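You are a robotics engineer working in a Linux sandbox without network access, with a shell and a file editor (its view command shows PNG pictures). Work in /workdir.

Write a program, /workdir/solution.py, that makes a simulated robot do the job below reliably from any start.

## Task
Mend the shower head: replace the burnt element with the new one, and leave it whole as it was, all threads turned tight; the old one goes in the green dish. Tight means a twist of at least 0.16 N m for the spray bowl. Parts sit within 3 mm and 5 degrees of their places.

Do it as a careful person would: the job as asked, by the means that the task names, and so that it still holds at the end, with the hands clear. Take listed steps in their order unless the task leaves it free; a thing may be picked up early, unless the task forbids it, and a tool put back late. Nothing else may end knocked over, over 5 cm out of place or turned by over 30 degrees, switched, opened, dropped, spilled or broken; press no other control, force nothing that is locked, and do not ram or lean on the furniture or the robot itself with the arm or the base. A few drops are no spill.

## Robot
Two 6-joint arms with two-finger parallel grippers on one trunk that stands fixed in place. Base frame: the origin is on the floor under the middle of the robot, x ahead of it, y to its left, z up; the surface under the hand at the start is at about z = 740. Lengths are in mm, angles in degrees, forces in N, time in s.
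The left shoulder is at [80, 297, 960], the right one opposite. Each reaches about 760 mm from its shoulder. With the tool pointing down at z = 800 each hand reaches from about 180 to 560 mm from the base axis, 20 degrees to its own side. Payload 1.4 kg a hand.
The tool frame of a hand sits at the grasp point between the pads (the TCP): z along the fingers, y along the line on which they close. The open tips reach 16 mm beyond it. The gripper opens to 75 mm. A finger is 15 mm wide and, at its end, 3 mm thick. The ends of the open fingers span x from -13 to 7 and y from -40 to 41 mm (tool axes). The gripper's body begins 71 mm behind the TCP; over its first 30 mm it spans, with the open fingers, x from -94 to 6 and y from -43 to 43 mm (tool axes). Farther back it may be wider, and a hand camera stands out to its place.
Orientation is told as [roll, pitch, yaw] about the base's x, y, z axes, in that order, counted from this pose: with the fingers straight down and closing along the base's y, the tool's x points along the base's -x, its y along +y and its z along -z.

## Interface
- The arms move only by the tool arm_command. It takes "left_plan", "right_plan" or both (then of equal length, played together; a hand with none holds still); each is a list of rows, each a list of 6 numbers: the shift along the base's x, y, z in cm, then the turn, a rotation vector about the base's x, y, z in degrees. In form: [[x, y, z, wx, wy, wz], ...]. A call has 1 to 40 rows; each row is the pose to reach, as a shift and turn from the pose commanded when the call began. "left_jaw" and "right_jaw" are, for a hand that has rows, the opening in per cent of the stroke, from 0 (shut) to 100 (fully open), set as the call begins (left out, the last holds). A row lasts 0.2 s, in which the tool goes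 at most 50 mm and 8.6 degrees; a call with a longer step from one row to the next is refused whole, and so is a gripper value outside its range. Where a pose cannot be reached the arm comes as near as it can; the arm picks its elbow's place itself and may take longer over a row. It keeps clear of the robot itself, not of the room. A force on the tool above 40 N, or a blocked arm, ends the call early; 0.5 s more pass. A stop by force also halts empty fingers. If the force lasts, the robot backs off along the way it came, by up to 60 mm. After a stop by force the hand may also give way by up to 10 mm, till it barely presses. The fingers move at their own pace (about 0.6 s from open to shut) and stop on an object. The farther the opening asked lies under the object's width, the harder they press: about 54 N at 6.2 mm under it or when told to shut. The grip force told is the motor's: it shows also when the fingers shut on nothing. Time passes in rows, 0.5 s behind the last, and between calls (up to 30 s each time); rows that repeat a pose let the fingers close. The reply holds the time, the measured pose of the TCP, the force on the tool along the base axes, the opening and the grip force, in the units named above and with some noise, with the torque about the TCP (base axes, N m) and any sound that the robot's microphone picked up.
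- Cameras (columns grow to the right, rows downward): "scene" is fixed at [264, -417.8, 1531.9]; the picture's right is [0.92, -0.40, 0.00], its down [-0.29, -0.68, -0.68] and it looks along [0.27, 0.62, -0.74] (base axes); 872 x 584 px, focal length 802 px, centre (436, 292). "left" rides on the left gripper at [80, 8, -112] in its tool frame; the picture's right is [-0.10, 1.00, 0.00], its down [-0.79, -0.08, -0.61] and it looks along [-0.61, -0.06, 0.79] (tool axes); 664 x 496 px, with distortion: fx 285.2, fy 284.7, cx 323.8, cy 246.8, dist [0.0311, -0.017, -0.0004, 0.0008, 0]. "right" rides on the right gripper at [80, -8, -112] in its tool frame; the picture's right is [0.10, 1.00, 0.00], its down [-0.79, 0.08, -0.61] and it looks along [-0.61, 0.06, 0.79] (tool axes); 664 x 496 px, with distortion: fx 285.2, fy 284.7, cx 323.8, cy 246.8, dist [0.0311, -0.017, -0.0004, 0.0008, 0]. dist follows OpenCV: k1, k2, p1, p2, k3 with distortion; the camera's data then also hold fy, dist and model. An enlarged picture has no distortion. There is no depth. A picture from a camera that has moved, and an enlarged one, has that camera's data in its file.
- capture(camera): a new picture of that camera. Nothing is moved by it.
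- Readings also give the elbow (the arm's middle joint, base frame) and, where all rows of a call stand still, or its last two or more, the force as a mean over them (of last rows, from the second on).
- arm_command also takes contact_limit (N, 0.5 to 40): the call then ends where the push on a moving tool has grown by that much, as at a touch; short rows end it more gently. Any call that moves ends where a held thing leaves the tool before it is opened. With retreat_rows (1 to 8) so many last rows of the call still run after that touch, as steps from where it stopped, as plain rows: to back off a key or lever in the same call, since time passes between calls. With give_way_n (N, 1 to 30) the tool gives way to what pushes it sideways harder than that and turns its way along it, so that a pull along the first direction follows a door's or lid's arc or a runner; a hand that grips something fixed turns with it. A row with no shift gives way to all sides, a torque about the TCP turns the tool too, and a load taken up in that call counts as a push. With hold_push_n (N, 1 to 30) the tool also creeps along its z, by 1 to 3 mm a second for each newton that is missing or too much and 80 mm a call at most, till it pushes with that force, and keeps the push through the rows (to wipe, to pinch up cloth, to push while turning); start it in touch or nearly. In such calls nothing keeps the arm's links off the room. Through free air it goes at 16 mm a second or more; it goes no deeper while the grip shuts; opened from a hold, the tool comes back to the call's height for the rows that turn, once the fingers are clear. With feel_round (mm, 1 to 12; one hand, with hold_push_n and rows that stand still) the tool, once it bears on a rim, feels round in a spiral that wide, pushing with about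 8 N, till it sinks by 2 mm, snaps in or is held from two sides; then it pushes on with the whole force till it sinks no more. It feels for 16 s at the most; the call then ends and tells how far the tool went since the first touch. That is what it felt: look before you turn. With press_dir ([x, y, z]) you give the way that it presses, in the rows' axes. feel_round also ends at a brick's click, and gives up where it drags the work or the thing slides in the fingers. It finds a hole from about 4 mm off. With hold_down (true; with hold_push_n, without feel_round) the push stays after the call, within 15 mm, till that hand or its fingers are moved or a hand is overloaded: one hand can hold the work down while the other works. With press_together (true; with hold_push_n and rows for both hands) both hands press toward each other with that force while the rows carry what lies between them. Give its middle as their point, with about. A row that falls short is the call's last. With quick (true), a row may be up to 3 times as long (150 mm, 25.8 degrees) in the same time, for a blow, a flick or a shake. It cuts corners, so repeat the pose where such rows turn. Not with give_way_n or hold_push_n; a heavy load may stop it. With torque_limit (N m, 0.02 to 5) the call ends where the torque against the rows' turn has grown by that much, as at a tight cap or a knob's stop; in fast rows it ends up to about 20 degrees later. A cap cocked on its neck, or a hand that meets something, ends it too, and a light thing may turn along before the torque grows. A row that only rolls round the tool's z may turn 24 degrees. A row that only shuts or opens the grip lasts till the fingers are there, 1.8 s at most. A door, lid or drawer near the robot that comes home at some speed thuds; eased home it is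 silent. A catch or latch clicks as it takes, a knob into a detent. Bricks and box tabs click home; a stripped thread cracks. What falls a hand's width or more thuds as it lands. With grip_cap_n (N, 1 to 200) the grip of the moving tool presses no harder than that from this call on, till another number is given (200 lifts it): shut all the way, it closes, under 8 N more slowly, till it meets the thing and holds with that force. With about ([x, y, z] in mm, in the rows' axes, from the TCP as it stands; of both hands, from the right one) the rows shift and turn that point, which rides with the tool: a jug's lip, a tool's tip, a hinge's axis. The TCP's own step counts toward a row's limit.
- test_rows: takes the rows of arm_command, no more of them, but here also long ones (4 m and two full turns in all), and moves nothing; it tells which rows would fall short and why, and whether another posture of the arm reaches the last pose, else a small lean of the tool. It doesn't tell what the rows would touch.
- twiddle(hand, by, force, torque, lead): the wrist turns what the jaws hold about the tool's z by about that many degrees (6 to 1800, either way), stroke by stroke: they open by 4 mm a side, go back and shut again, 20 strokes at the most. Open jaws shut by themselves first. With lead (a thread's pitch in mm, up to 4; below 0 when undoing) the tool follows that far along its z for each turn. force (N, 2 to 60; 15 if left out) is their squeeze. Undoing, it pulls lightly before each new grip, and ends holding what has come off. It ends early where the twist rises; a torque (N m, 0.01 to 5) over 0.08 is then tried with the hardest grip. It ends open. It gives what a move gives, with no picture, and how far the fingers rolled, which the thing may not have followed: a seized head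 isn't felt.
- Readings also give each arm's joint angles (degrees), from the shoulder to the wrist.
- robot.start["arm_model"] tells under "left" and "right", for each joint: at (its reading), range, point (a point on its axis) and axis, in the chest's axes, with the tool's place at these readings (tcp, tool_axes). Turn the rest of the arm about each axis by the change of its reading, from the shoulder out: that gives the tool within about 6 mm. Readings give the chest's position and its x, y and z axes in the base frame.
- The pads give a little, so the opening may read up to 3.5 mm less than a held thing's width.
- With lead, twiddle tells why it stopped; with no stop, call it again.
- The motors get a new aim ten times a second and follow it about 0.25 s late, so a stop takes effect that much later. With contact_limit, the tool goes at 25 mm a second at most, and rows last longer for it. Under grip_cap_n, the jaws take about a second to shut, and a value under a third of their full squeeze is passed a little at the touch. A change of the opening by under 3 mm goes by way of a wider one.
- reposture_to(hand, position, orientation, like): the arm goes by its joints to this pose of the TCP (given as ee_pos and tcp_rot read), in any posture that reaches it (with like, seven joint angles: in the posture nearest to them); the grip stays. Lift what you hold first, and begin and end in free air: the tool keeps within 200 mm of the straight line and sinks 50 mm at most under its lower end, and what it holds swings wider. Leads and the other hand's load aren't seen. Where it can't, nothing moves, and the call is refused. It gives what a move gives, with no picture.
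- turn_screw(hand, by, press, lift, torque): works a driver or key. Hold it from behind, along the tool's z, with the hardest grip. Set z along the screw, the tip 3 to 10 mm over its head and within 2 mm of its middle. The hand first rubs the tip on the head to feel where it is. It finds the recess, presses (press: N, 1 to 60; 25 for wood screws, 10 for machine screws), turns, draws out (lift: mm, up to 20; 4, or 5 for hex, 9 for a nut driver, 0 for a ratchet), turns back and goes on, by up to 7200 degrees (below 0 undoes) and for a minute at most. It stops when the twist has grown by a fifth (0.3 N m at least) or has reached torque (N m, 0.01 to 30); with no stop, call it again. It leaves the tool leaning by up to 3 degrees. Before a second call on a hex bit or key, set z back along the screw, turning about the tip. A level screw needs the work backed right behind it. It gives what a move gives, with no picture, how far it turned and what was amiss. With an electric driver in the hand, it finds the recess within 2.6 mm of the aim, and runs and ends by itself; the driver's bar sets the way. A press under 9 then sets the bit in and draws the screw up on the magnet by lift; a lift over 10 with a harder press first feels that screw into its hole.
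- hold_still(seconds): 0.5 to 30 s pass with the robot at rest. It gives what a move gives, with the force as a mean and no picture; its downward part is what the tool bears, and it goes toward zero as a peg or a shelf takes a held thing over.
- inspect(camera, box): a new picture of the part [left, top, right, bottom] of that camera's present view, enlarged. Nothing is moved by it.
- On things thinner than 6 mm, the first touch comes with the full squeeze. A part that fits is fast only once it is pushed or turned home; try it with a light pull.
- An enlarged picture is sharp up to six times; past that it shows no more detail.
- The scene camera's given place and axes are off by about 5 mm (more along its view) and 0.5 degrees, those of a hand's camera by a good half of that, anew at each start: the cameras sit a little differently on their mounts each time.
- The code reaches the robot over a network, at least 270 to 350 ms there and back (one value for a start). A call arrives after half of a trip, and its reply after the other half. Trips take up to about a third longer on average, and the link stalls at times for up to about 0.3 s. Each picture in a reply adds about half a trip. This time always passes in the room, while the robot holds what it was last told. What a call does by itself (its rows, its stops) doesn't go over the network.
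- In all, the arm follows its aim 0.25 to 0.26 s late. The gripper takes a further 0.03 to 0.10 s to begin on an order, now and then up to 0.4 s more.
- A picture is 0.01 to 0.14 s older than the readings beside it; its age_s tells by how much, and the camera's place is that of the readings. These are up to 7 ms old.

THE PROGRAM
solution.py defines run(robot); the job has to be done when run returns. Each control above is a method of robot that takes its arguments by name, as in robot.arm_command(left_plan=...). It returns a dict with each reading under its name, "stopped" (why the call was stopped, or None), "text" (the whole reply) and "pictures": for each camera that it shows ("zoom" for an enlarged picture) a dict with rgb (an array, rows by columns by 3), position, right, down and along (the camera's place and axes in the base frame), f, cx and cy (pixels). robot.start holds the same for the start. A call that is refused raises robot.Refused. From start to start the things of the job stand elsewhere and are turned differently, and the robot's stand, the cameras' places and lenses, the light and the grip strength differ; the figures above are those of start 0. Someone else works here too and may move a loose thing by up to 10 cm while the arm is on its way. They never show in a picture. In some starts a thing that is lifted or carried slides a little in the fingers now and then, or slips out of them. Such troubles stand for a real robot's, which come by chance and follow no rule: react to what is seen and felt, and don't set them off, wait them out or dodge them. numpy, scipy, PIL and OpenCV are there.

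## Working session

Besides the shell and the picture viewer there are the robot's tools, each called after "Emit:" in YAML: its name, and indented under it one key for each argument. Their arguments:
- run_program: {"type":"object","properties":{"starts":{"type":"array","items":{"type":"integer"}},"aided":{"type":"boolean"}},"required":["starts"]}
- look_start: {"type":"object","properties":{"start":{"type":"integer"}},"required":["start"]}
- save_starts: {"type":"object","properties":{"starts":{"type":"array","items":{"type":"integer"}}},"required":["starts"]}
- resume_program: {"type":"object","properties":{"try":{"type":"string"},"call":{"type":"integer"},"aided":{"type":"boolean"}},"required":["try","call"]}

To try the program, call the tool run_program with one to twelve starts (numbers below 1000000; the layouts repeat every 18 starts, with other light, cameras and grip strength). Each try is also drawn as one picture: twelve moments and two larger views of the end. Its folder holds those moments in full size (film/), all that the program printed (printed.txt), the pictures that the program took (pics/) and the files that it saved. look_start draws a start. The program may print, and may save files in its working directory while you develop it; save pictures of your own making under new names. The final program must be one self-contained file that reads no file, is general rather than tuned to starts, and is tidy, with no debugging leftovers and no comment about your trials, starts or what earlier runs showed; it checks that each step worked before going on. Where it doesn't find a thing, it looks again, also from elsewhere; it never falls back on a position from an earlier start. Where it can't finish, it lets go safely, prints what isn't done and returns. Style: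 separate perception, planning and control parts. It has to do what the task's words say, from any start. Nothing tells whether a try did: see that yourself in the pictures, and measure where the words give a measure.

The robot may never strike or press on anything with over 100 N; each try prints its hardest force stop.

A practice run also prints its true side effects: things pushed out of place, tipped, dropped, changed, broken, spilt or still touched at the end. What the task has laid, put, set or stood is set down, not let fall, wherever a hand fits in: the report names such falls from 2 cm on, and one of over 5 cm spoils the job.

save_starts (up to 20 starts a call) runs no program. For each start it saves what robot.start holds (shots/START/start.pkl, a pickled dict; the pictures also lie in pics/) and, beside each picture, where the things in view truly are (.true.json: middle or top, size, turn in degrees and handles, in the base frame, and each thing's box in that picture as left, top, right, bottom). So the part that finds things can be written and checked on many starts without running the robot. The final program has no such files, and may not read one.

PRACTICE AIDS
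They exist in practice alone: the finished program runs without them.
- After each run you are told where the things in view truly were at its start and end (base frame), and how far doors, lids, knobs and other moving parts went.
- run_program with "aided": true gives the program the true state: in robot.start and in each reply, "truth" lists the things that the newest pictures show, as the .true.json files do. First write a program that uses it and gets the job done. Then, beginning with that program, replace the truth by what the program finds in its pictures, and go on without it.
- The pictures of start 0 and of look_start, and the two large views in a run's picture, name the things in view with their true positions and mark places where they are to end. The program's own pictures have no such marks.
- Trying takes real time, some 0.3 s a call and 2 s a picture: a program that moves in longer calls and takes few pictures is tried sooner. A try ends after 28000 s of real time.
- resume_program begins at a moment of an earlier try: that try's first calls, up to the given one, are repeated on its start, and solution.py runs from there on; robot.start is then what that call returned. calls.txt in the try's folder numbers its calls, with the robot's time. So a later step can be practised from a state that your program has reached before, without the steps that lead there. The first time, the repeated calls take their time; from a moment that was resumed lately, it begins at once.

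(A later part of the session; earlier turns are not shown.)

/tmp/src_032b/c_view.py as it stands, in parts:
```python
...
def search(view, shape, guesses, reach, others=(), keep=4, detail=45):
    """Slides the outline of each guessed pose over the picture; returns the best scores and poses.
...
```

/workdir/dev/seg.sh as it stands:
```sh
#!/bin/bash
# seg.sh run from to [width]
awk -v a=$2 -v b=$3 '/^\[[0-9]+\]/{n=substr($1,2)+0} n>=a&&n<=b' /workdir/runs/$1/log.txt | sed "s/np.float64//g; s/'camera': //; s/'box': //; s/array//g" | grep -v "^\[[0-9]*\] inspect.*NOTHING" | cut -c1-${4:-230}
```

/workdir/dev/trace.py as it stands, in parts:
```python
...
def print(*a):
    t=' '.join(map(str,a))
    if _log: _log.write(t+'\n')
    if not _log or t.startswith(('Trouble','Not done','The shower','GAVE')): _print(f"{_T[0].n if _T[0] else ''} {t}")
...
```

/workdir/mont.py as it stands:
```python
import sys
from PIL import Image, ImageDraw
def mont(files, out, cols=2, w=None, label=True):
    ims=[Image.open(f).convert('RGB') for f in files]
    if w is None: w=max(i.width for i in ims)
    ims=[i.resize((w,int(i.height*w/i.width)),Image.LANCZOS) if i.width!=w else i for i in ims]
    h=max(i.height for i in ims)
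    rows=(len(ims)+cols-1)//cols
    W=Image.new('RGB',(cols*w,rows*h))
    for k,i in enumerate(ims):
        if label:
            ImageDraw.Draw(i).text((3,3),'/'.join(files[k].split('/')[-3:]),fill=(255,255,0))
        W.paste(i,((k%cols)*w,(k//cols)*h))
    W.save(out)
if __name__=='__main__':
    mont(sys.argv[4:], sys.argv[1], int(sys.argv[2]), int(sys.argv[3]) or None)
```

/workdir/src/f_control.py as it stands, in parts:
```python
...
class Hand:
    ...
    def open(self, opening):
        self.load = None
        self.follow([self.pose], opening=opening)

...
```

```bash
cd /workdir; dev/seg.sh 034_start59 118 164 | grep -v "inspect"; python mont.py pics/m.png 3 640 runs/034_start59/fit12[35]*  runs/034_start59/fit178* runs/034_start59/film/{08,09,11}*
```

```text
[118] t=316.7 hold left   {'seconds': 0.5} -> p=[451.6, 460.3, 831.5] r=[-1.7, -33.3, 23.3] F=[0.5, -0.8, -1.6] Tz=0.01 w=74.8 g=0.0 
=== checkpoint remove_chamber at call 118
##### discard_burnt t=316.7 undone=900
    best_grasp ('left', 'burnt element', (Grasp(yaw=(-23.244898736306755), lean=(30.0), hold=None), (10.10801379905949)))
    into_dish ('left', (11.3), 24, ([ 15.1, -11.9,   6.5]))
    best_grasp ('right', 'burnt element', (Grasp(yaw=(67.47298738668167), lean=(60.0), hold=None), (9.360470937132618)))
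    into_dish ('right', (11.3), 36, ([-18.7, -12.3,   9.4]))
[119] t=321.2 arm_ left 13 [-286.6   39.7  128.5  -17.9   22.6   36.5] {'left_jaw': 100.0} -> p=[165.9, 498.9, 960.7] r=[-0.5, -5.3, 60.8] F=[1.5, 2.9, 0.4] Tz=0.09 w=74.8 g=0.1 
[120] t=328.8 arm_ right 33 [287.3 693.5 -88.5  40.9 -30.5  33.5] {'right_jaw': 0.0} -> p=[448.3, 192.9, 871.5] r=[49.3, 0.7, -25.0] F=[-4.0, -3.1, 1.2] Tz=0.08 w=0.0 g=44.5 
      fit HOUSING p=[470.  258.3 788.7] d=[-4.7 18.4 32.8] tilt=[-1.5 -6.3 56.9] yaw=0.2 share=0.78 n=299
[122] t=332.4 arm_ right 8 [ -2.8  10.5 -12.5   6.6  -2.3  -0.4]  -> p=[449.0, 202.6, 858.0] r=[56.2, 0.9, -26.1] F=[-3.2, -3.4, 1.4] Tz=-0.02 w=0.0 g=44.5 
      fit HOUSING p=[462.6 250.  783.3] d=[-5.1  1.1  1.7] tilt=[ 0.  -0.1 57.3] yaw=0.3 share=0.78 n=448
[124] t=336.0 arm_ right 7 [ -8.2   2.  -13.2   0.4   0.5   0.6]  -> p=[440.8, 204.8, 845.7] r=[56.5, 1.4, -25.7] F=[-3.3, -3.6, 1.7] Tz=-0.03 w=0.0 g=44.5 
[125] t=339.9 arm_ right 15 [0. 0. 0. 0. 0. 0.] {'hold_push_n': 10.0, 'press_dir': [0, 0, -1], 'hold_down': True} -> p=[443.9, 215.0, 827.9] r=[61.3, 1.2, -24.5] F=[-2.4, -3.5, 9.3] Tz=-0.09 w=0.0 g=44.2 
    best_grasp ('left', 'burnt element', (Grasp(yaw=(-23.244898736306755), lean=(30.0), hold=None), (10.10801379905949)))
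[126] t=344.6 arm_ left 17 [ 305.6 -256.5  -84.2    9.2  -25.6  -82.4] {'left_jaw': 100.0} -> p=[466.6, 242.8, 878.5] r=[0.1, -29.1, -22.9] F=[-1.8, -0.1, 1.6] Tz=0.03 w=74.8 g=0.1 
      fit ELEMENT p=[478.9 237.7 789.2] d=[ 4.2 -2.2  2.3] tilt=[-1.7 -0.1 57.3] yaw=0.3 share=0.87 n=134
[128] t=348.8 arm_ left 8 [  5.7  -3.9 -22.4  -0.4  -2.4  -0.4] {'left_jaw': 73.33333333333333} -> p=[474.3, 238.8, 855.9] r=[0.9, -31.4, -23.7] F=[-0.1, 0.2, 1.5] Tz=0.03 w=54.8 g=0.1 
      fit ELEMENT p=[475.5 236.7 789.1] d=[-0.8 -0.9  0.2] tilt=[-0.1  0.1 57.3] yaw=0.3 share=0.95 n=288
[130] t=352.6 arm_ left 10 [-3.1 -0.5  0.5 -0.2 -0.1 -0. ] {'left_jaw': 73.33333333333333} -> p=[471.8, 239.0, 856.5] r=[1.0, -31.9, -23.8] F=[-0.7, -0.5, 0.4] Tz=-0.01 w=54.8 g=0.0 
      fit ELEMENT p=[475.4 237.4 789.3] d=[0.  0.6 0.2] tilt=[-0.   0.1 57.3] yaw=0.3 share=0.95 n=285
[132] t=356.2 arm_ left 8 [ -0.2   0.2 -21.7  -0.1   0.2  -0. ]  -> p=[471.3, 239.3, 835.1] r=[0.9, -31.9, -23.7] F=[-0.2, -0.7, 1.2] Tz=0.06 w=54.8 g=0.0 
      fit ELEMENT p=[475.3 238.5 789.4] d=[-0.1  0.9  0.1] tilt=[-0.3  0.1 57.3] yaw=0.3 share=0.89 n=270
[134] t=359.3 arm_ left 2 [0. 0. 0. 0. 0. 0.] {'grip_cap_n': 45.0, 'left_jaw': 0.0} -> p=[473.2, 239.0, 834.7] r=[1.0, -32.0, -23.8] F=[-1.2, 0.0, 0.4] Tz=0.0 w=30.6 g=41.2 
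      TRUE [('burnt element', [476.0, 241.0, 808.0], -90.0, 0)]
    take ('burnt element', 900, None)
[135] t=361.4 arm_ left 6 [ 0.  0. 28.  0.  0.  0.]  -> p=[473.2, 239.0, 859.4] r=[0.9, -31.9, -23.8] F=[0.0, -0.3, -2.9] Tz=0.03 w=30.6 g=41.1 ['heard: pop']
[136] t=362.9 arm_ left 3 [ 0.  0. 10.  0.  0.  0.]  -> p=[473.3, 239.0, 869.7] r=[0.9, -32.0, -23.8] F=[1.1, -0.7, -2.0] Tz=0.04 w=30.6 g=41.6 
[137] t=364.5 arm_ right 4 [ 0.  0. 45.  0.  0.  0.]  -> p=[439.7, 208.3, 838.9] r=[57.4, 2.3, -25.4] F=[1.1, 0.4, -2.4] Tz=-0.01 w=0.0 g=44.1 
[138] t=372.4 arm_ right 35 [-274.7 -708.3  121.1  -47.5   34.6  -32.9] {'right_jaw': 100.0} -> p=[167.7, -502.7, 962.6] r=[0.3, -5.5, -60.3] F=[1.0, -1.6, 0.7] Tz=-0.06 w=75.1 g=0.1 
    into_dish ('left', (11.3), 24, ([ 15. , -12. ,   6.5]))
[139] t=377.2 arm_ left 19 [  -1.5 -265.7  -24.6  -12.5  -20.1  -14.4]  -> p=[467.9, -26.4, 844.3] r=[0.4, -54.6, -39.2] F=[-2.9, 2.1, 0.3] Tz=-0.03 w=30.6 g=41.1 
[140] capture {'left'}
      dish [474.2 -46.8 756. ] 0.7
      TRUE [('green dish', [475.0, -25.0, 763.0], -90.0, 0)]
    see_dish (True, ([474.2, -46.8, 756. ]), None)
[141] t=380.4 arm_ left 6 [  4.5 -20.2 -17.    0.1  -1.5   0.5]  -> p=[473.1, -46.6, 828.2] r=[2.1, -55.8, -40.3] F=[-1.7, 2.7, 0.9] Tz=-0.06 w=30.6 g=41.3 
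[142] t=384.9 arm_ left 18 [0. 0. 0. 0. 0. 0.] {'hold_push_n': 2.0, 'press_dir': [0, 0, -1]} -> p=[477.8, -50.2, 811.2] r=[2.2, -57.6, -40.3] F=[-1.5, 2.1, 4.0] Tz=-0.02 w=30.6 g=40.5 
[143] t=386.3 arm_ left 2 [0. 0. 0. 0. 0. 0.] {'left_jaw': 73.33333333333333} -> p=[477.6, -50.3, 809.7] r=[2.2, -57.5, -40.3] F=[0.1, 0.8, 1.1] Tz=-0.05 w=54.8 g=0.1 
[144] t=388.2 arm_ left 5 [ 0.  0. 50.  0.  0.  0.]  -> p=[476.2, -49.0, 853.6] r=[2.1, -56.9, -40.2] F=[0.7, 0.0, -2.7] Tz=-0.04 w=54.8 g=0.1 
[145] t=394.5 arm_ left 27 [-311.2  549.   106.4  -12.1   57.3   91.4] {'left_jaw': 100.0} -> p=[164.8, 503.6, 961.7] r=[1.1, -5.4, 59.9] F=[1.2, 1.9, 0.8] Tz=0.0 w=74.5 g=0.1 
[146] capture {'scene'}
      dish [474.2 -26.8 756. ] 0.93
      TRUE []
    see_dish (True, ([474.2, -26.8, 756. ]), None)
      filled True 0.164
      TRUE [('burnt element', [472.0, -36.0, 772.0], -112.0, 90)]
[148] t=397.0 hold left   {'seconds': 0.5} -> p=[164.0, 502.4, 962.0] r=[1.0, -5.1, 59.9] F=[-0.2, 0.3, -0.3] Tz=-0.04 w=74.5 g=0.0 
=== checkpoint discard_burnt at call 148
##### insert_new t=397.0 undone=900
    best_grasp ('left', 'new element', (Grasp(yaw=-10, lean=54.0, hold=None), (-26.064191192121996)))
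    best_grasp ('left', 'new element', (Grasp(yaw=180, lean=-75, hold=(24.5)), (7.022114643532924)))
    best_grasp ('right', 'new element', (Grasp(yaw=0, lean=135, hold=(24.5)), (-32.592945603362864)))
    best_grasp ('left', 'new element', (Grasp(yaw=180, lean=-75, hold=(24.5)), (7.022114643532924)))
[149] t=402.3 arm_ left 21 [ 291.8 -346.8 -139.3   -1.6  -11.9 -123.5] {'left_jaw': 100.0} -> p=[454.9, 154.9, 824.9] r=[-0.3, -14.2, -62.9] F=[-0.6, -0.7, 0.9] Tz=0.09 w=74.5 g=0.0 
      fit ELEMENT p=[469.3 125.9 771.9] d=[ 1.8 -5.9  3.9] tilt=[-25.6  51.3  -1.6] yaw=-56.6 share=0.79 n=114
[151] t=406.8 arm_ left 8 [  2.2  -5.6 -21.8  -2.1  -1.3  -0.5] {'left_jaw': 62.666666666666664} -> p=[457.3, 150.2, 803.0] r=[-0.2, -16.3, -63.3] F=[-1.7, 0.5, 0.7] Tz=0.04 w=46.7 g=0.0 
      fit ELEMENT p=[468.4 126.7 772.2] d=[-0.9  0.8  0.3] tilt=[-25.6  51.2  -1.3] yaw=-54.9 share=0.77 n=218
[153] t=410.6 arm_ left 8 [ -0.9  -0.2 -21.5   0.1  -0.1  -0.1]  -> p=[456.2, 150.2, 780.2] r=[-0.3, -16.2, -63.3] F=[-1.9, 0.7, 0.6] Tz=0.04 w=46.7 g=0.1 
      fit ELEMENT p=[467.4 126.5 772.2] d=[-1.  -0.2  0. ] tilt=[-25.7  51.2  -2. ] yaw=-57.7 share=0.79 n=213
[155] t=413.6 arm_ left 2 [0. 0. 0. 0. 0. 0.] {'grip_cap_n': 45.0, 'left_jaw': 0.0} -> p=[456.7, 150.4, 780.3] r=[-0.4, -16.4, -63.3] F=[-0.8, 0.4, 3.0] Tz=0.07 w=28.5 g=40.3 
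      TRUE [('new element', [458.0, 154.0, 768.0], -154.0, 90)]
    take ('new element', 900, None)
[156] t=422.8 arm_ left 30 [-53.3  -0.9  24.7   0.4   2.2 104.8]  -> p=[402.6, 146.9, 806.0] r=[-0.1, -14.6, 40.1] F=[-0.1, 1.2, 1.1] Tz=-0.03 w=28.1 g=37.4 
      fit ELEMENT p=[422.7 162.8 797.4] d=[-0.9  0.6  0.5] tilt=[-43.9 -36.8   1.7] yaw=-154.6 share=0.90 n=149
[158] t=425.7 arm_ left 5 [  1.    2.3 -18.1   0.9  -1.4   1.7]  -> p=[404.2, 148.9, 787.9] r=[-0.4, -16.0, 41.9] F=[0.4, -0.3, 1.2] Tz=-0.06 w=28.1 g=37.4 
[159] t=430.2 arm_ left 18 [0. 0. 0. 0. 0. 0.] {'hold_push_n': 2.0, 'press_dir': [0, 0, -1]} -> p=[403.9, 149.3, 780.2] r=[-0.4, -16.1, 42.0] F=[0.5, 0.4, 3.9] Tz=-0.05 w=28.0 g=37.0 
[160] t=431.6 arm_ left 2 [0. 0. 0. 0. 0. 0.] {'left_jaw': 62.666666666666664} -> p=[403.4, 149.7, 779.6] r=[-0.4, -16.2, 42.0] F=[2.0, 0.1, -0.4] Tz=-0.04 w=47.0 g=0.0 
[161] t=433.1 arm_ left 3 [ 0.  0. 30.  0.  0.  0.]  -> p=[404.3, 148.9, 806.7] r=[-0.7, -16.3, 42.1] F=[0.3, 0.2, -1.2] Tz=-0.04 w=47.0 g=0.1 
      fit ELEMENT p=[424.2 166.6 773.9] d=[1.1 0.1 1.4] tilt=[-42.3 -38.6  -1.7] yaw=48.5 share=0.87 n=223
      TRUE [('heating chamber', [454.0, 455.0, 780.0], -58.0, 0), ('new element', [405.0, 159.0, 768.0], -48.0, 90), ('spray bowl', [593.0, 459.0, 788.0], 115.0, 0), ('burnt element', [472.0, -36.0, 772.0], -112.0, 90), ('shower h
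    put_down (([423.5, 165.8, 768. ]), None)
    best_grasp ('left', 'new element', (Grasp(yaw=0, lean=54.0, hold=None), (9.37022879204217)))
[163] t=441.2 arm_ left 30 [ -11.7  -11.1   19.8   61.1   54.1 -160.3] {'left_jaw': 100.0} -> p=[390.9, 139.7, 825.4] r=[0.0, 36.5, -136.8] F=[2.0, -1.8, -1.3] Tz=0.04 w=75.0 g=0.1 
      fit ELEMENT p=[419.7 164.9 776.9] d=[-4.5 -1.7  3. ] tilt=[-42.5 -38.4  -1.1] yaw=52.5 share=0.89 n=141
```

View /workdir/pics/m.png

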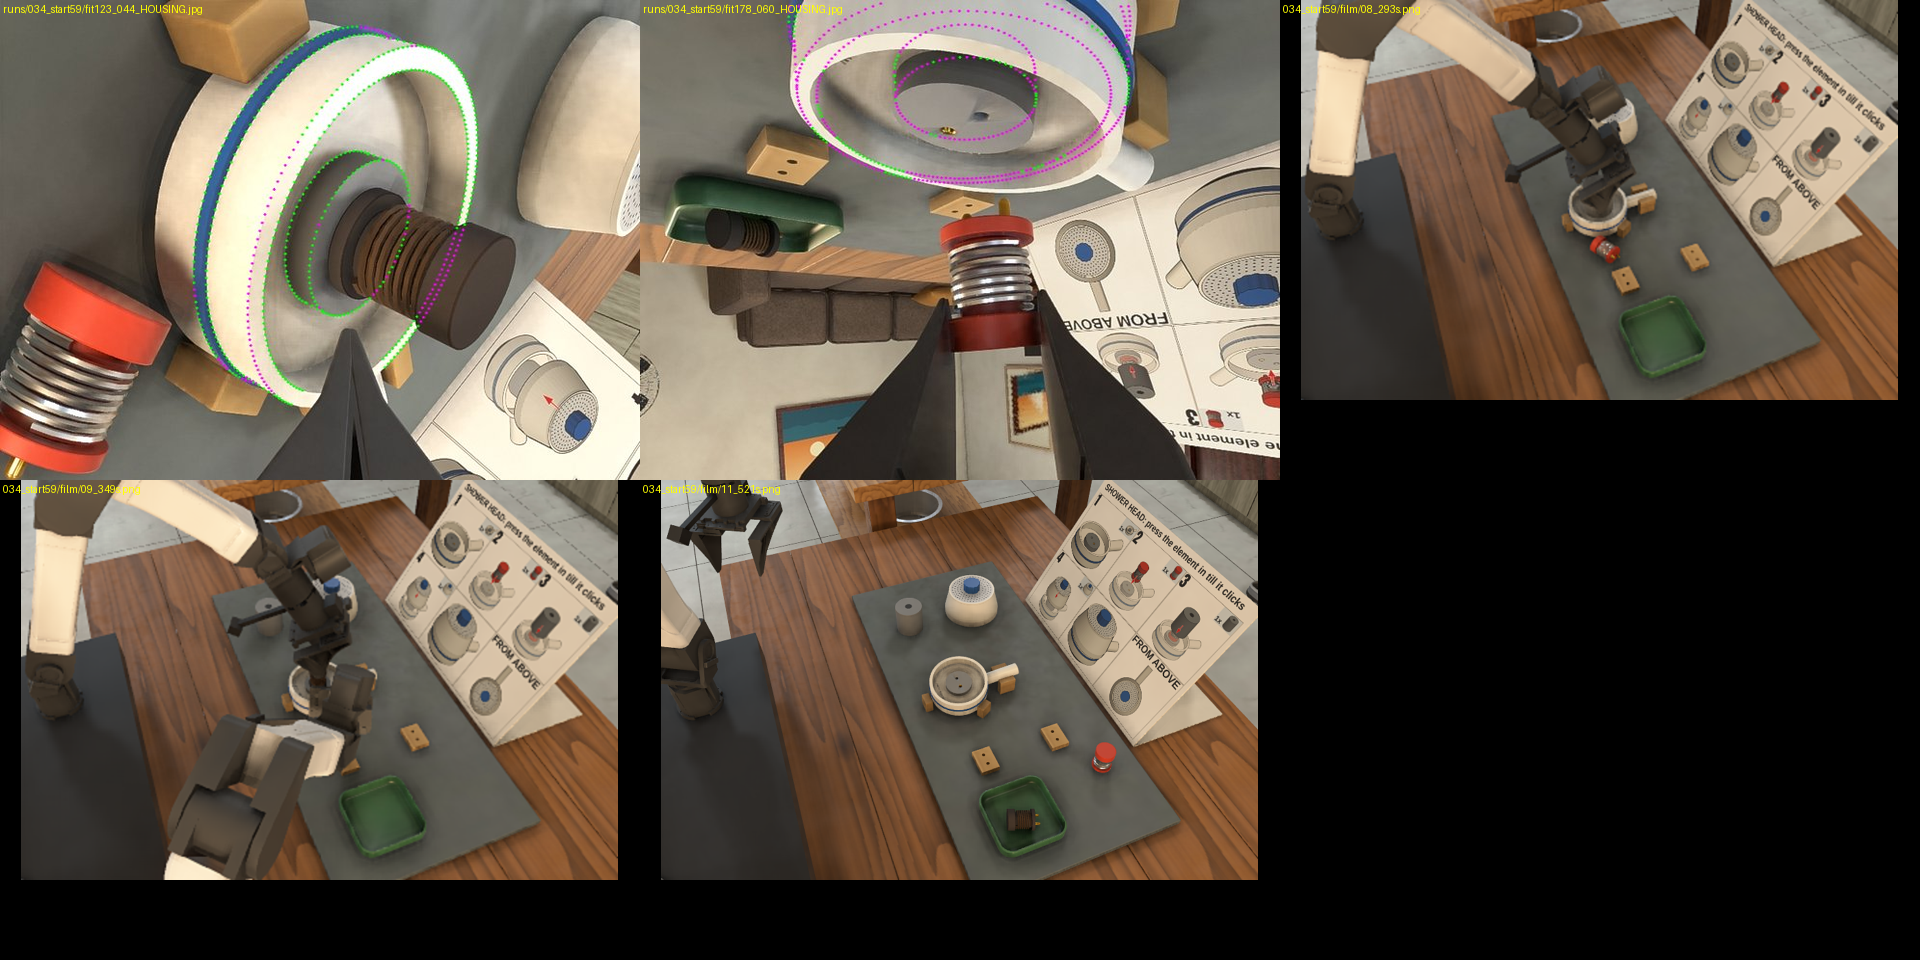

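```bash
cd /workdir; grep -n "shower housing" runs/034_start59/log.txt | grep -o "^[0-9]*\|('shower housing[^)]*)" | paste - - | tail -8; for r in 034_start{37,39,40,42,43,44,46,47,49,51,53,59}; do echo $r; grep -A1 "hold_down" runs/$r/log.txt | head -1 | grep -o "p=.*Tz"; grep "arm_ right 4 \[ 0.  0. 45" runs/$r/log.txt | grep -o "p=.*Tz";  grep -B3 "hold_down" runs/$r/log.txt | grep "fit" | cut -c1-60; done; ls runs/034_start59/pics/*scene.png
```

```text
176	('shower housing', [506.0, 240.0, 774.0], -89.0, 0)
190	('shower housing', [506.0, 240.0, 774.0], -89.0, 0)
222	('shower housing', [506.0, 240.0, 774.0], -89.0, 0)
306	('shower housing', [508.0, 240.0, 783.0], -90.0, 10)
389	('shower housing', [508.0, 240.0, 783.0], -90.0, 10)
034_start37
p=[493.8, 114.3, 806.8] r=[57.9, -2.1, -34.0] F=[-3.9, -3.8, 9.7] Tz
p=[488.1, 108.0, 824.6] r=[53.9, -1.2, -34.9] F=[3.6, 2.0, -2.4] Tz
      fit HOUSING p=[514.8 145.9 762.2] d=[-2.   2.5  0.1] t
034_start39
p=[496.3, 63.7, 807.9] r=[57.7, -0.7, -36.1] F=[-4.6, -4.2, 10.6] Tz
p=[492.2, 57.5, 825.9] r=[54.0, 0.1, -37.6] F=[2.5, 1.5, -2.1] Tz
      fit HOUSING p=[519.8  94.6 763. ] d=[-0.4 -0.1 -0.3] t
034_start40
p=[456.3, 108.4, 795.8] r=[54.5, -0.4, -31.2] F=[-4.9, -5.3, 9.8] Tz
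p=[451.4, 100.2, 812.1] r=[50.7, 0.3, -32.2] F=[2.4, 1.4, -1.8] Tz
      fit HOUSING p=[474.4 141.  752.2] d=[-1.8  1.9 -0.3] t
034_start42
p=[502.7, 212.7, 811.9] r=[58.0, -1.6, -28.2] F=[-2.7, -3.0, 9.3] Tz
p=[498.1, 204.2, 821.3] r=[54.1, -0.7, -29.1] F=[2.9, 2.6, -2.3] Tz
      fit HOUSING p=[520.5 247.2 766.9] d=[-1.9  1.1  0.3] t
034_start43
p=[500.0, 109.6, 800.5] r=[55.6, -0.8, -34.2] F=[-3.4, -4.5, 8.3] Tz
p=[493.3, 102.6, 815.8] r=[51.8, 0.1, -35.2] F=[-0.4, 0.5, -1.8] Tz
      fit HOUSING p=[521.1 140.2 756.2] d=[-1.4  1.7 -0.1] t
034_start44
p=[505.0, 113.3, 795.0] r=[54.1, -1.6, -34.2] F=[-2.4, -3.3, 10.5] Tz
p=[499.4, 106.4, 810.8] r=[50.4, -0.9, -35.0] F=[2.5, 1.3, -2.5] Tz
      fit HOUSING p=[525.4 145.5 750.9] d=[-1.5  2.1  0.1] t
034_start46
p=[444.4, 164.6, 813.7] r=[59.0, -3.7, -27.3] F=[-4.1, -5.1, 10.7] Tz
p=[439.8, 158.1, 830.9] r=[55.4, -3.0, -28.1] F=[3.7, 1.5, -2.3] Tz
      fit HOUSING p=[460.9 197.4 768.8] d=[-2.8  1.   1. ] t
034_start47
p=[502.3, 112.0, 805.2] r=[56.6, -0.3, -33.6] F=[-4.3, -4.5, 9.5] Tz
p=[496.9, 103.8, 820.0] r=[52.7, 0.6, -34.9] F=[3.2, 2.4, -1.6] Tz
      fit HOUSING p=[523.  144.4 760.5] d=[-0.9  1.1 -0. ] t
034_start49
p=[496.2, 113.3, 800.7] r=[55.8, -5.0, -34.4] F=[-4.5, -3.3, 9.1] Tz
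p=[490.5, 105.6, 813.4] r=[52.0, -4.2, -34.8] F=[2.8, 2.0, -2.1] Tz
      fit HOUSING p=[517.4 145.3 755.7] d=[-2.5  2.  -0.2] t
034_start51
p=[451.4, 166.9, 804.9] r=[56.8, -5.0, -28.4] F=[-3.7, -4.5, 10.1] Tz
p=[447.6, 158.2, 819.0] r=[52.9, -4.4, -29.0] F=[1.6, 1.5, -2.3] Tz
      fit HOUSING p=[468.6 200.5 760.1] d=[-2.5  1.5  0.7] t
034_start53
p=[461.7, 162.9, 793.1] r=[53.8, -2.1, -27.5] F=[-4.9, -5.2, 10.5] Tz
p=[455.9, 154.1, 811.2] r=[49.8, -1.4, -28.2] F=[3.4, 2.3, -2.7] Tz
      fit HOUSING p=[477.6 194.9 749.4] d=[-1.7  1.3 -0.4] t
034_start59
p=[443.9, 215.0, 827.9] r=[61.3, 1.2, -24.5] F=[-2.4, -3.5, 9.3] Tz
p=[439.7, 208.3, 838.9] r=[57.4, 2.3, -25.4] F=[1.1, 0.4, -2.4] Tz
      fit HOUSING p=[462.6 250.  783.3] d=[-5.1  1.1  1.7] t
runs/034_start59/pics/000_scene.png
runs/034_start59/pics/004_scene.png
runs/034_start59/pics/006_scene.png
runs/034_start59/pics/007_scene.png
runs/034_start59/pics/179_scene.png
```

```bash
cd /workdir; dev/seg.sh 034_start39 164 232 | grep -v "inspect\|TRUE\|fit " ; dev/seg.sh 034_start39 164 232 | grep TRUE | cut -c1-150
```

```text
    see_in_housing ('new element', ([-3.5,  0.9, 80.3]), ([0.3, 1.3]), -1.0, None)
[166] t=426.8 arm_ left 8 [  3.6  -0.8 -20.3   0.    0.    0. ]  -> p=[518.9, 98.7, 850.3] r=[-12.4, -51.9, -6.5] F=[-1.2, 1.1, 1.2] Tz=-0.02 w=31.1 g=40.1 
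    see_in_housing ('new element', ([-3. ,  0.9, 61.2]), ([1.1, 0.7]), -0.9, None)
      pins yaw=-0.8 share=0.60 n=469
      holes yaw=4.6 from 1.1
    see_in_housing ('new element', ([-3.1,  1.2, 60.8]), ([1.1, 0.6]), -5.4, None)
[173] t=434.8 arm_ left 8 [  2.2  -2.1 -17.8   0.8  -1.    5.4]  -> p=[521.1, 97.3, 832.4] r=[-10.8, -53.1, -2.1] F=[-0.1, 0.5, 0.8] Tz=-0.04 w=31.1 g=40.2 
    see_in_housing ('new element', ([ 0.2,  3. , 43.9]), ([-0.7,  0. ]), 0.2, None)
[176] t=439.4 arm_ left 8 [ 0.  -3.  -0.9  0.   0.   0. ]  -> p=[520.5, 94.1, 831.5] r=[-10.7, -53.0, -2.2] F=[-2.3, 1.5, 0.0] Tz=-0.03 w=31.1 g=40.4 
    see_in_housing ('new element', ([-0.4, -0.3, 42.8]), ([-0.7, -0. ]), 0.2, None)
[179] t=444.2 arm_ left 10 [0. 0. 0. 0. 0. 0.] {'hold_push_n': 4.0, 'press_dir': [0, 0, -1]} -> p=[524.7, 93.7, 824.9] r=[-11.2, -54.2, -1.4] F=[-1.2, 1.1, 3.5] Tz=-0.05 w=30.7 g=40.2 
[180] t=447.0 arm_ left 10 [0. 0. 0. 0. 0. 0.] {'hold_push_n': 7.0, 'press_dir': [0, 0, -1]} -> p=[527.3, 93.1, 823.4] r=[-11.4, -54.9, -1.0] F=[-5.7, 2.8, 9.5] Tz=-0.09 w=30.6 g=40.9 
[181] t=449.0 arm_ left 6 [ 0.  0. 28.  0.  0.  0.]  -> p=[524.1, 94.5, 842.0] r=[-10.6, -53.7, -1.8] F=[0.4, -0.4, -2.1] Tz=0.0 w=30.6 g=40.9 
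    see_in_housing ('new element', ([-1.2, -1.5, 54.1]), ([ 0.7, -0.1]), 0.6, None)
    see_in_housing ('new element', ([-4. ,  1.9, 53.4]), ([ 7.1, -2.3]), 0.7, None)
[187] t=456.3 arm_ left 9 [ -1.4  -0.2 -10.9  -1.8  -7.3  -0.7]  -> p=[519.6, 93.3, 831.2] r=[-14.9, -59.8, 1.2] F=[-1.1, 1.1, 2.9] Tz=-0.01 w=30.6 g=40.7 
    see_in_housing ('new element', ([-4.6, -1.2, 44.6]), ([1.3, 0.8]), -0.8, None)
[190] t=461.0 arm_ left 8 [ 4.5  1.6 -1.6  0.   0.   0. ]  -> p=[523.8, 95.7, 829.8] r=[-14.9, -59.9, 1.6] F=[-2.2, 0.7, 1.6] Tz=0.04 w=30.6 g=40.9 
    see_in_housing ('new element', ([-1.2, -0.8, 42.9]), ([1., 1.]), -0.5, None)
[193] t=465.2 arm_ left 8 [1.1 1.  0.1 0.  0.  0. ]  -> p=[525.0, 97.3, 830.2] r=[-14.8, -60.0, 1.6] F=[-1.5, 0.5, 1.8] Tz=0.07 w=30.6 g=40.7 
    see_in_housing ('new element', ([-0.1,  1. , 43.2]), ([1.2, 0.7]), -0.4, None)
[196] t=469.9 arm_ left 10 [0. 0. 0. 0. 0. 0.] {'hold_push_n': 4.0, 'press_dir': [0, 0, -1]} -> p=[528.8, 95.3, 823.4] r=[-15.7, -61.2, 2.2] F=[-4.3, 1.9, 4.7] Tz=0.02 w=30.6 g=40.3 
[197] t=472.7 arm_ left 10 [0. 0. 0. 0. 0. 0.] {'hold_push_n': 7.0, 'press_dir': [0, 0, -1]} -> p=[532.0, 95.0, 821.7] r=[-16.4, -62.3, 2.9] F=[-4.9, 1.4, 7.6] Tz=-0.04 w=30.6 g=40.9 
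[198] t=474.7 arm_ left 6 [ 0.  0. 28.  0.  0.  0.]  -> p=[527.6, 96.8, 838.7] r=[-14.9, -60.9, 1.5] F=[-0.3, -0.6, -3.2] Tz=0.02 w=30.6 g=40.9 
    see_in_housing ('new element', ([-5.4,  2.9, 51.8]), ([10. , -2.1]), -0.5, None)
    see_in_housing ('new element', ([-5.2,  2.7, 52.2]), ([ 9.9, -2.1]), -0.5, None)
[203] t=481.7 arm_ left 10 [ -2.   -1.4  -9.5  -1.3 -10.1   0.5]  -> p=[522.8, 94.7, 829.5] r=[-18.9, -69.7, 5.2] F=[-1.6, 1.3, 1.5] Tz=-0.01 w=30.6 g=40.5 
    see_in_housing ('new element', ([-4. ,  1.8, 44.4]), ([ 1.5, -0.3]), -1.7, None)
[206] t=485.8 arm_ left 8 [ 4.  -1.4 -1.4  0.   0.   0. ]  -> p=[526.6, 92.6, 827.5] r=[-18.9, -69.7, 5.1] F=[-1.0, 2.0, 1.8] Tz=0.02 w=30.6 g=40.5 
    see_in_housing ('new element', ([-0.2, -0.6, 42.2]), ([ 1.5, -0.3]), -1.7, None)
[209] t=490.5 arm_ left 10 [0. 0. 0. 0. 0. 0.] {'hold_push_n': 4.0, 'press_dir': [0, 0, -1]} -> p=[530.3, 92.4, 821.6] r=[-20.5, -71.2, 7.0] F=[-4.1, 1.8, 5.2] Tz=-0.02 w=30.6 g=40.1 
[210] t=493.3 arm_ left 10 [0. 0. 0. 0. 0. 0.] {'hold_push_n': 7.0, 'press_dir': [0, 0, -1]} -> p=[534.2, 92.1, 820.3] r=[-23.4, -72.9, 10.1] F=[-5.1, 2.4, 7.2] Tz=-0.02 w=30.6 g=40.2 
[211] t=495.3 arm_ left 6 [ 0.  0. 28.  0.  0.  0.]  -> p=[530.2, 92.9, 835.8] r=[-19.6, -71.1, 6.1] F=[0.9, -0.2, -3.0] Tz=0.02 w=30.6 g=40.5 
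    see_in_housing ('new element', ([ 5.4, -2.2, 54.2]), ([ 1.4, -2.1]), -1.5, None)
Trouble: the new element doesn't click in
[215] t=500.2 arm_ left 5 [-6.6  2.7 18.4  4.1 -4.6  1.7]  -> p=[521.5, 94.3, 853.1] r=[-6.8, -74.4, -4.9] F=[0.1, -0.9, 2.1] Tz=-0.01 w=30.6 g=40.5 
    see_in_housing ('new element', ([-11.1,   7.2,  69.8]), ([ 7.2, -6.8]), 0.8, None)
[218] t=505.1 arm_ left 10 [ 6.2 -2.  -9.8 -6.2 -7.7 -0. ]  -> p=[527.4, 94.7, 842.3] r=[-37.3, -81.6, 25.5] F=[-1.3, 0.0, 1.6] Tz=0.01 w=30.6 g=40.2 
    see_in_housing ('new element', ([ 2.2, -2.2, 59.7]), ([ 0.1, -0.7]), -0.2, None)
      pins yaw=6.4 share=0.83 n=1160
      holes yaw=18.6 from 4.6
    see_in_housing ('new element', ([ 1.8, -2.7, 59.7]), ([-0.3, -0.6]), -12.2, None)
[225] t=513.3 arm_ left 11 [ -2.5   1.7 -16.7  -0.7   0.   12.2]  -> p=[525.7, 95.5, 825.9] r=[-40.0, -81.7, 39.9] F=[-1.4, 0.3, 2.8] Tz=-0.02 w=30.6 g=40.4 
Trouble: the new element can't be made out in the fingers
[228] t=517.8 arm_ left 8 [-0.8  0.8 30.2  5.7 -1.6  0.8]  -> p=[524.6, 95.0, 856.2] r=[-11.6, -84.9, 12.4] F=[-1.1, 1.8, 1.9] Tz=-0.01 w=30.6 g=40.3 
Trouble: the housing can't be made out
[231] t=521.4 arm_ left 5 [ 0.5  1.4 -0.9  1.2 -0.  -0.1]  -> p=[524.6, 96.8, 854.7] r=[4.8, -85.2, -3.9] F=[-1.3, 1.3, 1.7] Tz=-0.01 w=30.6 g=40.3 
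      TRUE [('new element', [521.0, 92.0, 857.0], 88.0, 1), ('shower housing', [557.0, 90.0, 774.0], -90.0, 0)]
      TRUE [('new element', [522.0, 92.0, 838.0], 88.0, 1), ('shower housing', [557.0, 90.0, 774.0], -90.0, 0)]
      TRUE [('new element', [522.0, 92.0, 838.0], 88.0, 1), ('shower housing', [557.0, 90.0, 774.0], -90.0, 0)]
      TRUE [('new element', [525.0, 93.0, 821.0], 94.0, 1), ('shower housing', [557.0, 90.0, 774.0], -90.0, 0)]
      TRUE [('new element', [524.0, 90.0, 820.0], 94.0, 1), ('shower housing', [557.0, 90.0, 774.0], -90.0, 0)]
      TRUE [('new element', [524.0, 91.0, 830.0], 95.0, 7), ('shower housing', [558.0, 90.0, 774.0], -89.0, 0)]
      TRUE [('new element', [525.0, 91.0, 830.0], 95.0, 7), ('shower housing', [558.0, 90.0, 774.0], -89.0, 0)]
      TRUE [('new element', [521.0, 89.0, 821.0], 94.0, 1), ('shower housing', [558.0, 90.0, 774.0], -89.0, 0)]
      TRUE [('new element', [525.0, 89.0, 820.0], 94.0, 1), ('shower housing', [558.0, 90.0, 774.0], -89.0, 0)]
      TRUE [('new element', [526.0, 91.0, 820.0], 95.0, 1), ('shower housing', [558.0, 90.0, 774.0], -89.0, 0)]
      TRUE [('new element', [525.0, 92.0, 828.0], 94.0, 10), ('shower housing', [558.0, 90.0, 774.0], -89.0, 0)]
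      TRUE [('new element', [525.0, 92.0, 829.0], 94.0, 10), ('shower housing', [558.0, 90.0, 774.0], -89.0, 0)]
      TRUE [('new element', [522.0, 91.0, 821.0], 95.0, 1), ('shower housing', [558.0, 90.0, 774.0], -89.0, 0)]
      TRUE [('new element', [526.0, 89.0, 819.0], 95.0, 1), ('shower housing', [558.0, 90.0, 774.0], -89.0, 0)]
      TRUE [('new element', [525.0, 90.0, 827.0], 95.0, 11), ('shower housing', [558.0, 90.0, 774.0], -89.0, 0)]
      TRUE [('new element', [517.0, 94.0, 846.0], 97.0, 10), ('shower housing', [558.0, 90.0, 774.0], -89.0, 0)]
      TRUE [('new element', [523.0, 91.0, 835.0], 98.0, 1), ('shower housing', [558.0, 90.0, 774.0], -89.0, 0)]
      TRUE [('new element', [523.0, 91.0, 835.0], 98.0, 1), ('shower housing', [558.0, 90.0, 774.0], -89.0, 0)]
```

```bash
cd /workdir; cat > dev/presses.py <<'EOF'
import re,sys,glob,os,numpy as np
np.set_printoptions(precision=1,suppress=True,linewidth=200)
for d in sorted(sum((glob.glob(f'/workdir/runs/{a}*') for a in sys.argv[1:]),[])):
    f=d+'/log.txt' if os.path.exists(d+'/log.txt') else d+'/printed.txt'
    L=open(f).read().split('\n'); last=None; seen=tru=None; hol=''
    for l in L:
        if 'see_in_housing' in l: seen=re.sub(r'array|np.float64|[()]| +',' ',l.split("',",1)[1]).replace(', None','')
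        if 'holes' in l: hol=re.search(r'yaw=\S+ from \S+',l)[0]
        m=re.search(r"\('new element', (\[[^\]]*\]), (\S+), (\d+)\).*'shower housing', (\[[^\]]*\]), (\S+),",l)
        if m: tru=(np.array(eval(m[1]))-eval(m[4])+[31.5,0,0])[:2],(float(m[2])-float(m[5])+90)%180-90
        m=re.match(r'\[(\d+)\].*arm_ left.*p=(\[[^\]]*\]) r=(\[[^\]]*\]) F=(\[[^\]]*\])',l)
        if m:
            p=np.array(eval(m[2])); r=np.array(eval(m[3]))
            if "'hold_push_n': 4.0" in l:
                print(os.path.basename(d),m[1],'yaw',r[2],'drift',p-last[0],'F',m[4],'SNAP' if 'snap' in l else 'miss','| seen',re.sub(' +',' ',seen),'| true',tru,hol)
            last=p,r
EOF
python dev/presses.py 031 032 034
```

```text
031_start18 193 yaw 49.9 drift [  0.3   1.5 -13.4] F [-2.9, 0.4, 4.9] SNAP | seen  [ 0.3, 0.8, 43.4] , [0.6, 1.7] , -1.0  | true (array([-0.5,  1. ]), 2.0) yaw=4.4 from 1.9
032_start20 222 yaw 64.8 drift [  1.    0.5 -11.8] F [0.9, 0.3, 6.2] SNAP | seen  [-0.8, 0. , 42. ] , [-0.7, -0.1] , 0.1  | true (array([-1.5, -2. ]), 1.0) yaw=2.4 from -0.7
032_start27 175 yaw -69.1 drift [ -0.2  -1.6 -13.6] F [-1.2, 1.2, 6.0] miss | seen  [-0.1, -0. , 44.9] , [ 0.1, -0.4] , 179.6  | true (array([-0.5,  0. ]), -2.0) yaw=-0.4 from -0.5
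032_start30 181 yaw -21.2 drift [  2.3  -2.6 -11. ] F [0.9, -1.2, -4.5] SNAP | seen  [ 0.1, -0.1, 42.8] , [0.3, 0.5] , 0.3  | true (array([-0.5,  0. ]), 1.0) yaw=4.5 from 0.5
032_start32 177 yaw 24.2 drift [ -0.2   0.2 -12.8] F [-2.0, 0.3, 4.9] SNAP | seen  [ 0.8, -0.2, 42.8] , [-0.4, -0.1] , -1.0  | true (array([0.5, 0. ]), -1.0) yaw=-0.8 from 0.4
032_start34 167 yaw -86.5 drift [ 1.3 -1.9 -4.2] F [0.6, 2.3, 6.2] miss | seen  [ 0.8, 0.3, 42.3] , [-0.1, 0.5] , 0.2  | true (array([0.5, 1. ]), -2.0) yaw=-3.1 from -1.5
032_start34 189 yaw -81.8 drift [  0.4  -0.5 -13.4] F [-1.2, 0.6, 4.9] SNAP | seen  [-0.5, -0.9, 43.8] , [0.7, 0. ] , 0.4  | true (array([-0.5,  0. ]), 2.0) yaw=0.9 from -3.1
034_start37 202 yaw -52.4 drift [ 2.  -1.9 -7.8] F [-2.2, 1.1, 4.0] miss | seen  [ 0. , 0.4, 43.6] , [-0.9, -0.5] , -1.1  | true (array([-0.5,  0. ]), 3.0) yaw=3.4 from -0.6
034_start37 218 yaw -48.8 drift [ 2.6 -1.9 -6.4] F [-1.8, 3.9, 3.7] miss | seen  [-1.3, 0. , 43.9] , [ 0.8, -0.5] , 0.6  | true (array([-1.5,  0. ]), 6.0) yaw=3.4 from -0.6
034_start37 228 yaw -49.9 drift [ 0.8 -2.9 -6. ] F [-1.6, 2.1, 5.1] miss | seen  [-0.8, 0.7, 43.3] , [ 1.1, -1. ] , 0.3  | true (array([-0.5,  0. ]), 6.0) yaw=3.4 from -0.6
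034_start37 249 yaw -52.4 drift [ 1.2 -2.3 -6.3] F [-7.0, 3.6, 5.1] miss | seen  [-0.3, -0.1, 42.9] , [-0.3, 0.1] , 2.6  | true (array([-0.5,  0. ]), 6.0) yaw=1.9 from 3.4
034_start39 179 yaw -1.4 drift [ 4.2 -0.4 -6.6] F [-1.2, 1.1, 3.5] miss | seen  [-0.4, -0.3, 42.8] , [-0.7, -0. ] , 0.2  | true (array([-1.5,  0. ]), 4.0) yaw=4.6 from 1.1
034_start39 196 yaw 2.2 drift [ 3.8 -2.  -6.8] F [-4.3, 1.9, 4.7] miss | seen  [-0.1, 1. , 43.2] , [1.2, 0.7] , -0.4  | true (array([-0.5,  1. ]), 4.0) yaw=4.6 from 1.1
034_start39 209 yaw 7.0 drift [ 3.7 -0.2 -5.9] F [-4.1, 1.8, 5.2] miss | seen  [-0.2, -0.6, 42.2] , [ 1.5, -0.3] , -1.7  | true (array([-0.5, -1. ]), 4.0) yaw=4.6 from 1.1
034_start40 174 yaw -6.1 drift [ 3.6 -0.7 -6.7] F [-3.1, 2.0, 3.6] miss | seen  [-0.2, 0.2, 43.3] , [0.3, 0.1] , 0.0  | true (array([-1.5,  0. ]), 4.0) yaw=2.3 from 0.8
034_start40 190 yaw -6.0 drift [ 3.5 -0.7 -4.6] F [-4.1, 1.2, 4.9] miss | seen  [ 0.2, 0.5, 40.8] , [1.1, 0.7] , 0.5  | true (array([0.5, 1. ]), 4.0) yaw=2.3 from 0.8
034_start40 220 yaw -6.0 drift [ 5.3 -0.9 -5.8] F [-5.1, 2.9, 7.8] miss | seen  [ 3.6, -2. , 41.6] , [-3.4, 0.5] , -0.2  | true (array([-1.5,  0. ]), 2.0) yaw=2.3 from 0.8
034_start43 187 yaw -71.3 drift [  0.9  -0.6 -12.3] F [0.0, 1.6, 5.6] SNAP | seen  [-0.6, -0.1, 43.2] , [-0.7, 0.3] , -1.0  | true (array([-1.5,  0. ]), 2.0) yaw=1.6 from -1.4
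034_start44 175 yaw 20.0 drift [  1.5   2.4 -11. ] F [-3.6, 1.4, 4.9] SNAP | seen  [-0.3, -0.8, 41.9] , [0.8, 0.1] , -1.5  | true (array([-0.5, -1. ]), 1.0) yaw=3.9 from -0.1
034_start46 168 yaw -67.0 drift [  0.5  -1.7 -12.5] F [-5.4, -1.0, 4.1] SNAP | seen  [-0.2, -0.7, 42.9] , [-0.4, 0.7] , -0.4  | true (array([-0.5,  0. ]), 1.0) yaw=2.3 from 1.3
034_start47 168 yaw -87.6 drift [ 0.2 -1.5 -7.4] F [-1.2, 2.5, 4.9] miss | seen  [-0.8, 0.2, 43. ] , [0.8, 0.5] , 1.6  | true (array([-0.5,  1. ]), 2.0) yaw=0.9 from 1.4
034_start49 176 yaw 53.4 drift [ 1.4  1.5 -8.3] F [-4.6, 2.5, 3.6] miss | seen  [-1. , -0.2, 42.3] , [ 0.2, -0.3] , 0.8  | true (array([-1.5, -1. ]), 2.0) yaw=0.2 from 1.7
034_start51 175 yaw -42.1 drift [  1.   -1.2 -10.3] F [1.0, 0.2, -2.7] SNAP | seen  [-0. , 0.1, 42.5] , [ 0.4, -0.5] , -1.1  | true (array([-0.5,  0. ]), 2.0) yaw=0.1 from -1.4
034_start53 176 yaw -28.4 drift [  1.2  -0.7 -12.1] F [-3.2, 3.3, 3.1] SNAP | seen  [-0.6, 0.7, 43.2] , [-0.4, -0.5] , -0.6  | true (array([-1.5,  1. ]), 2.0) yaw=3.3 from 1.8
```

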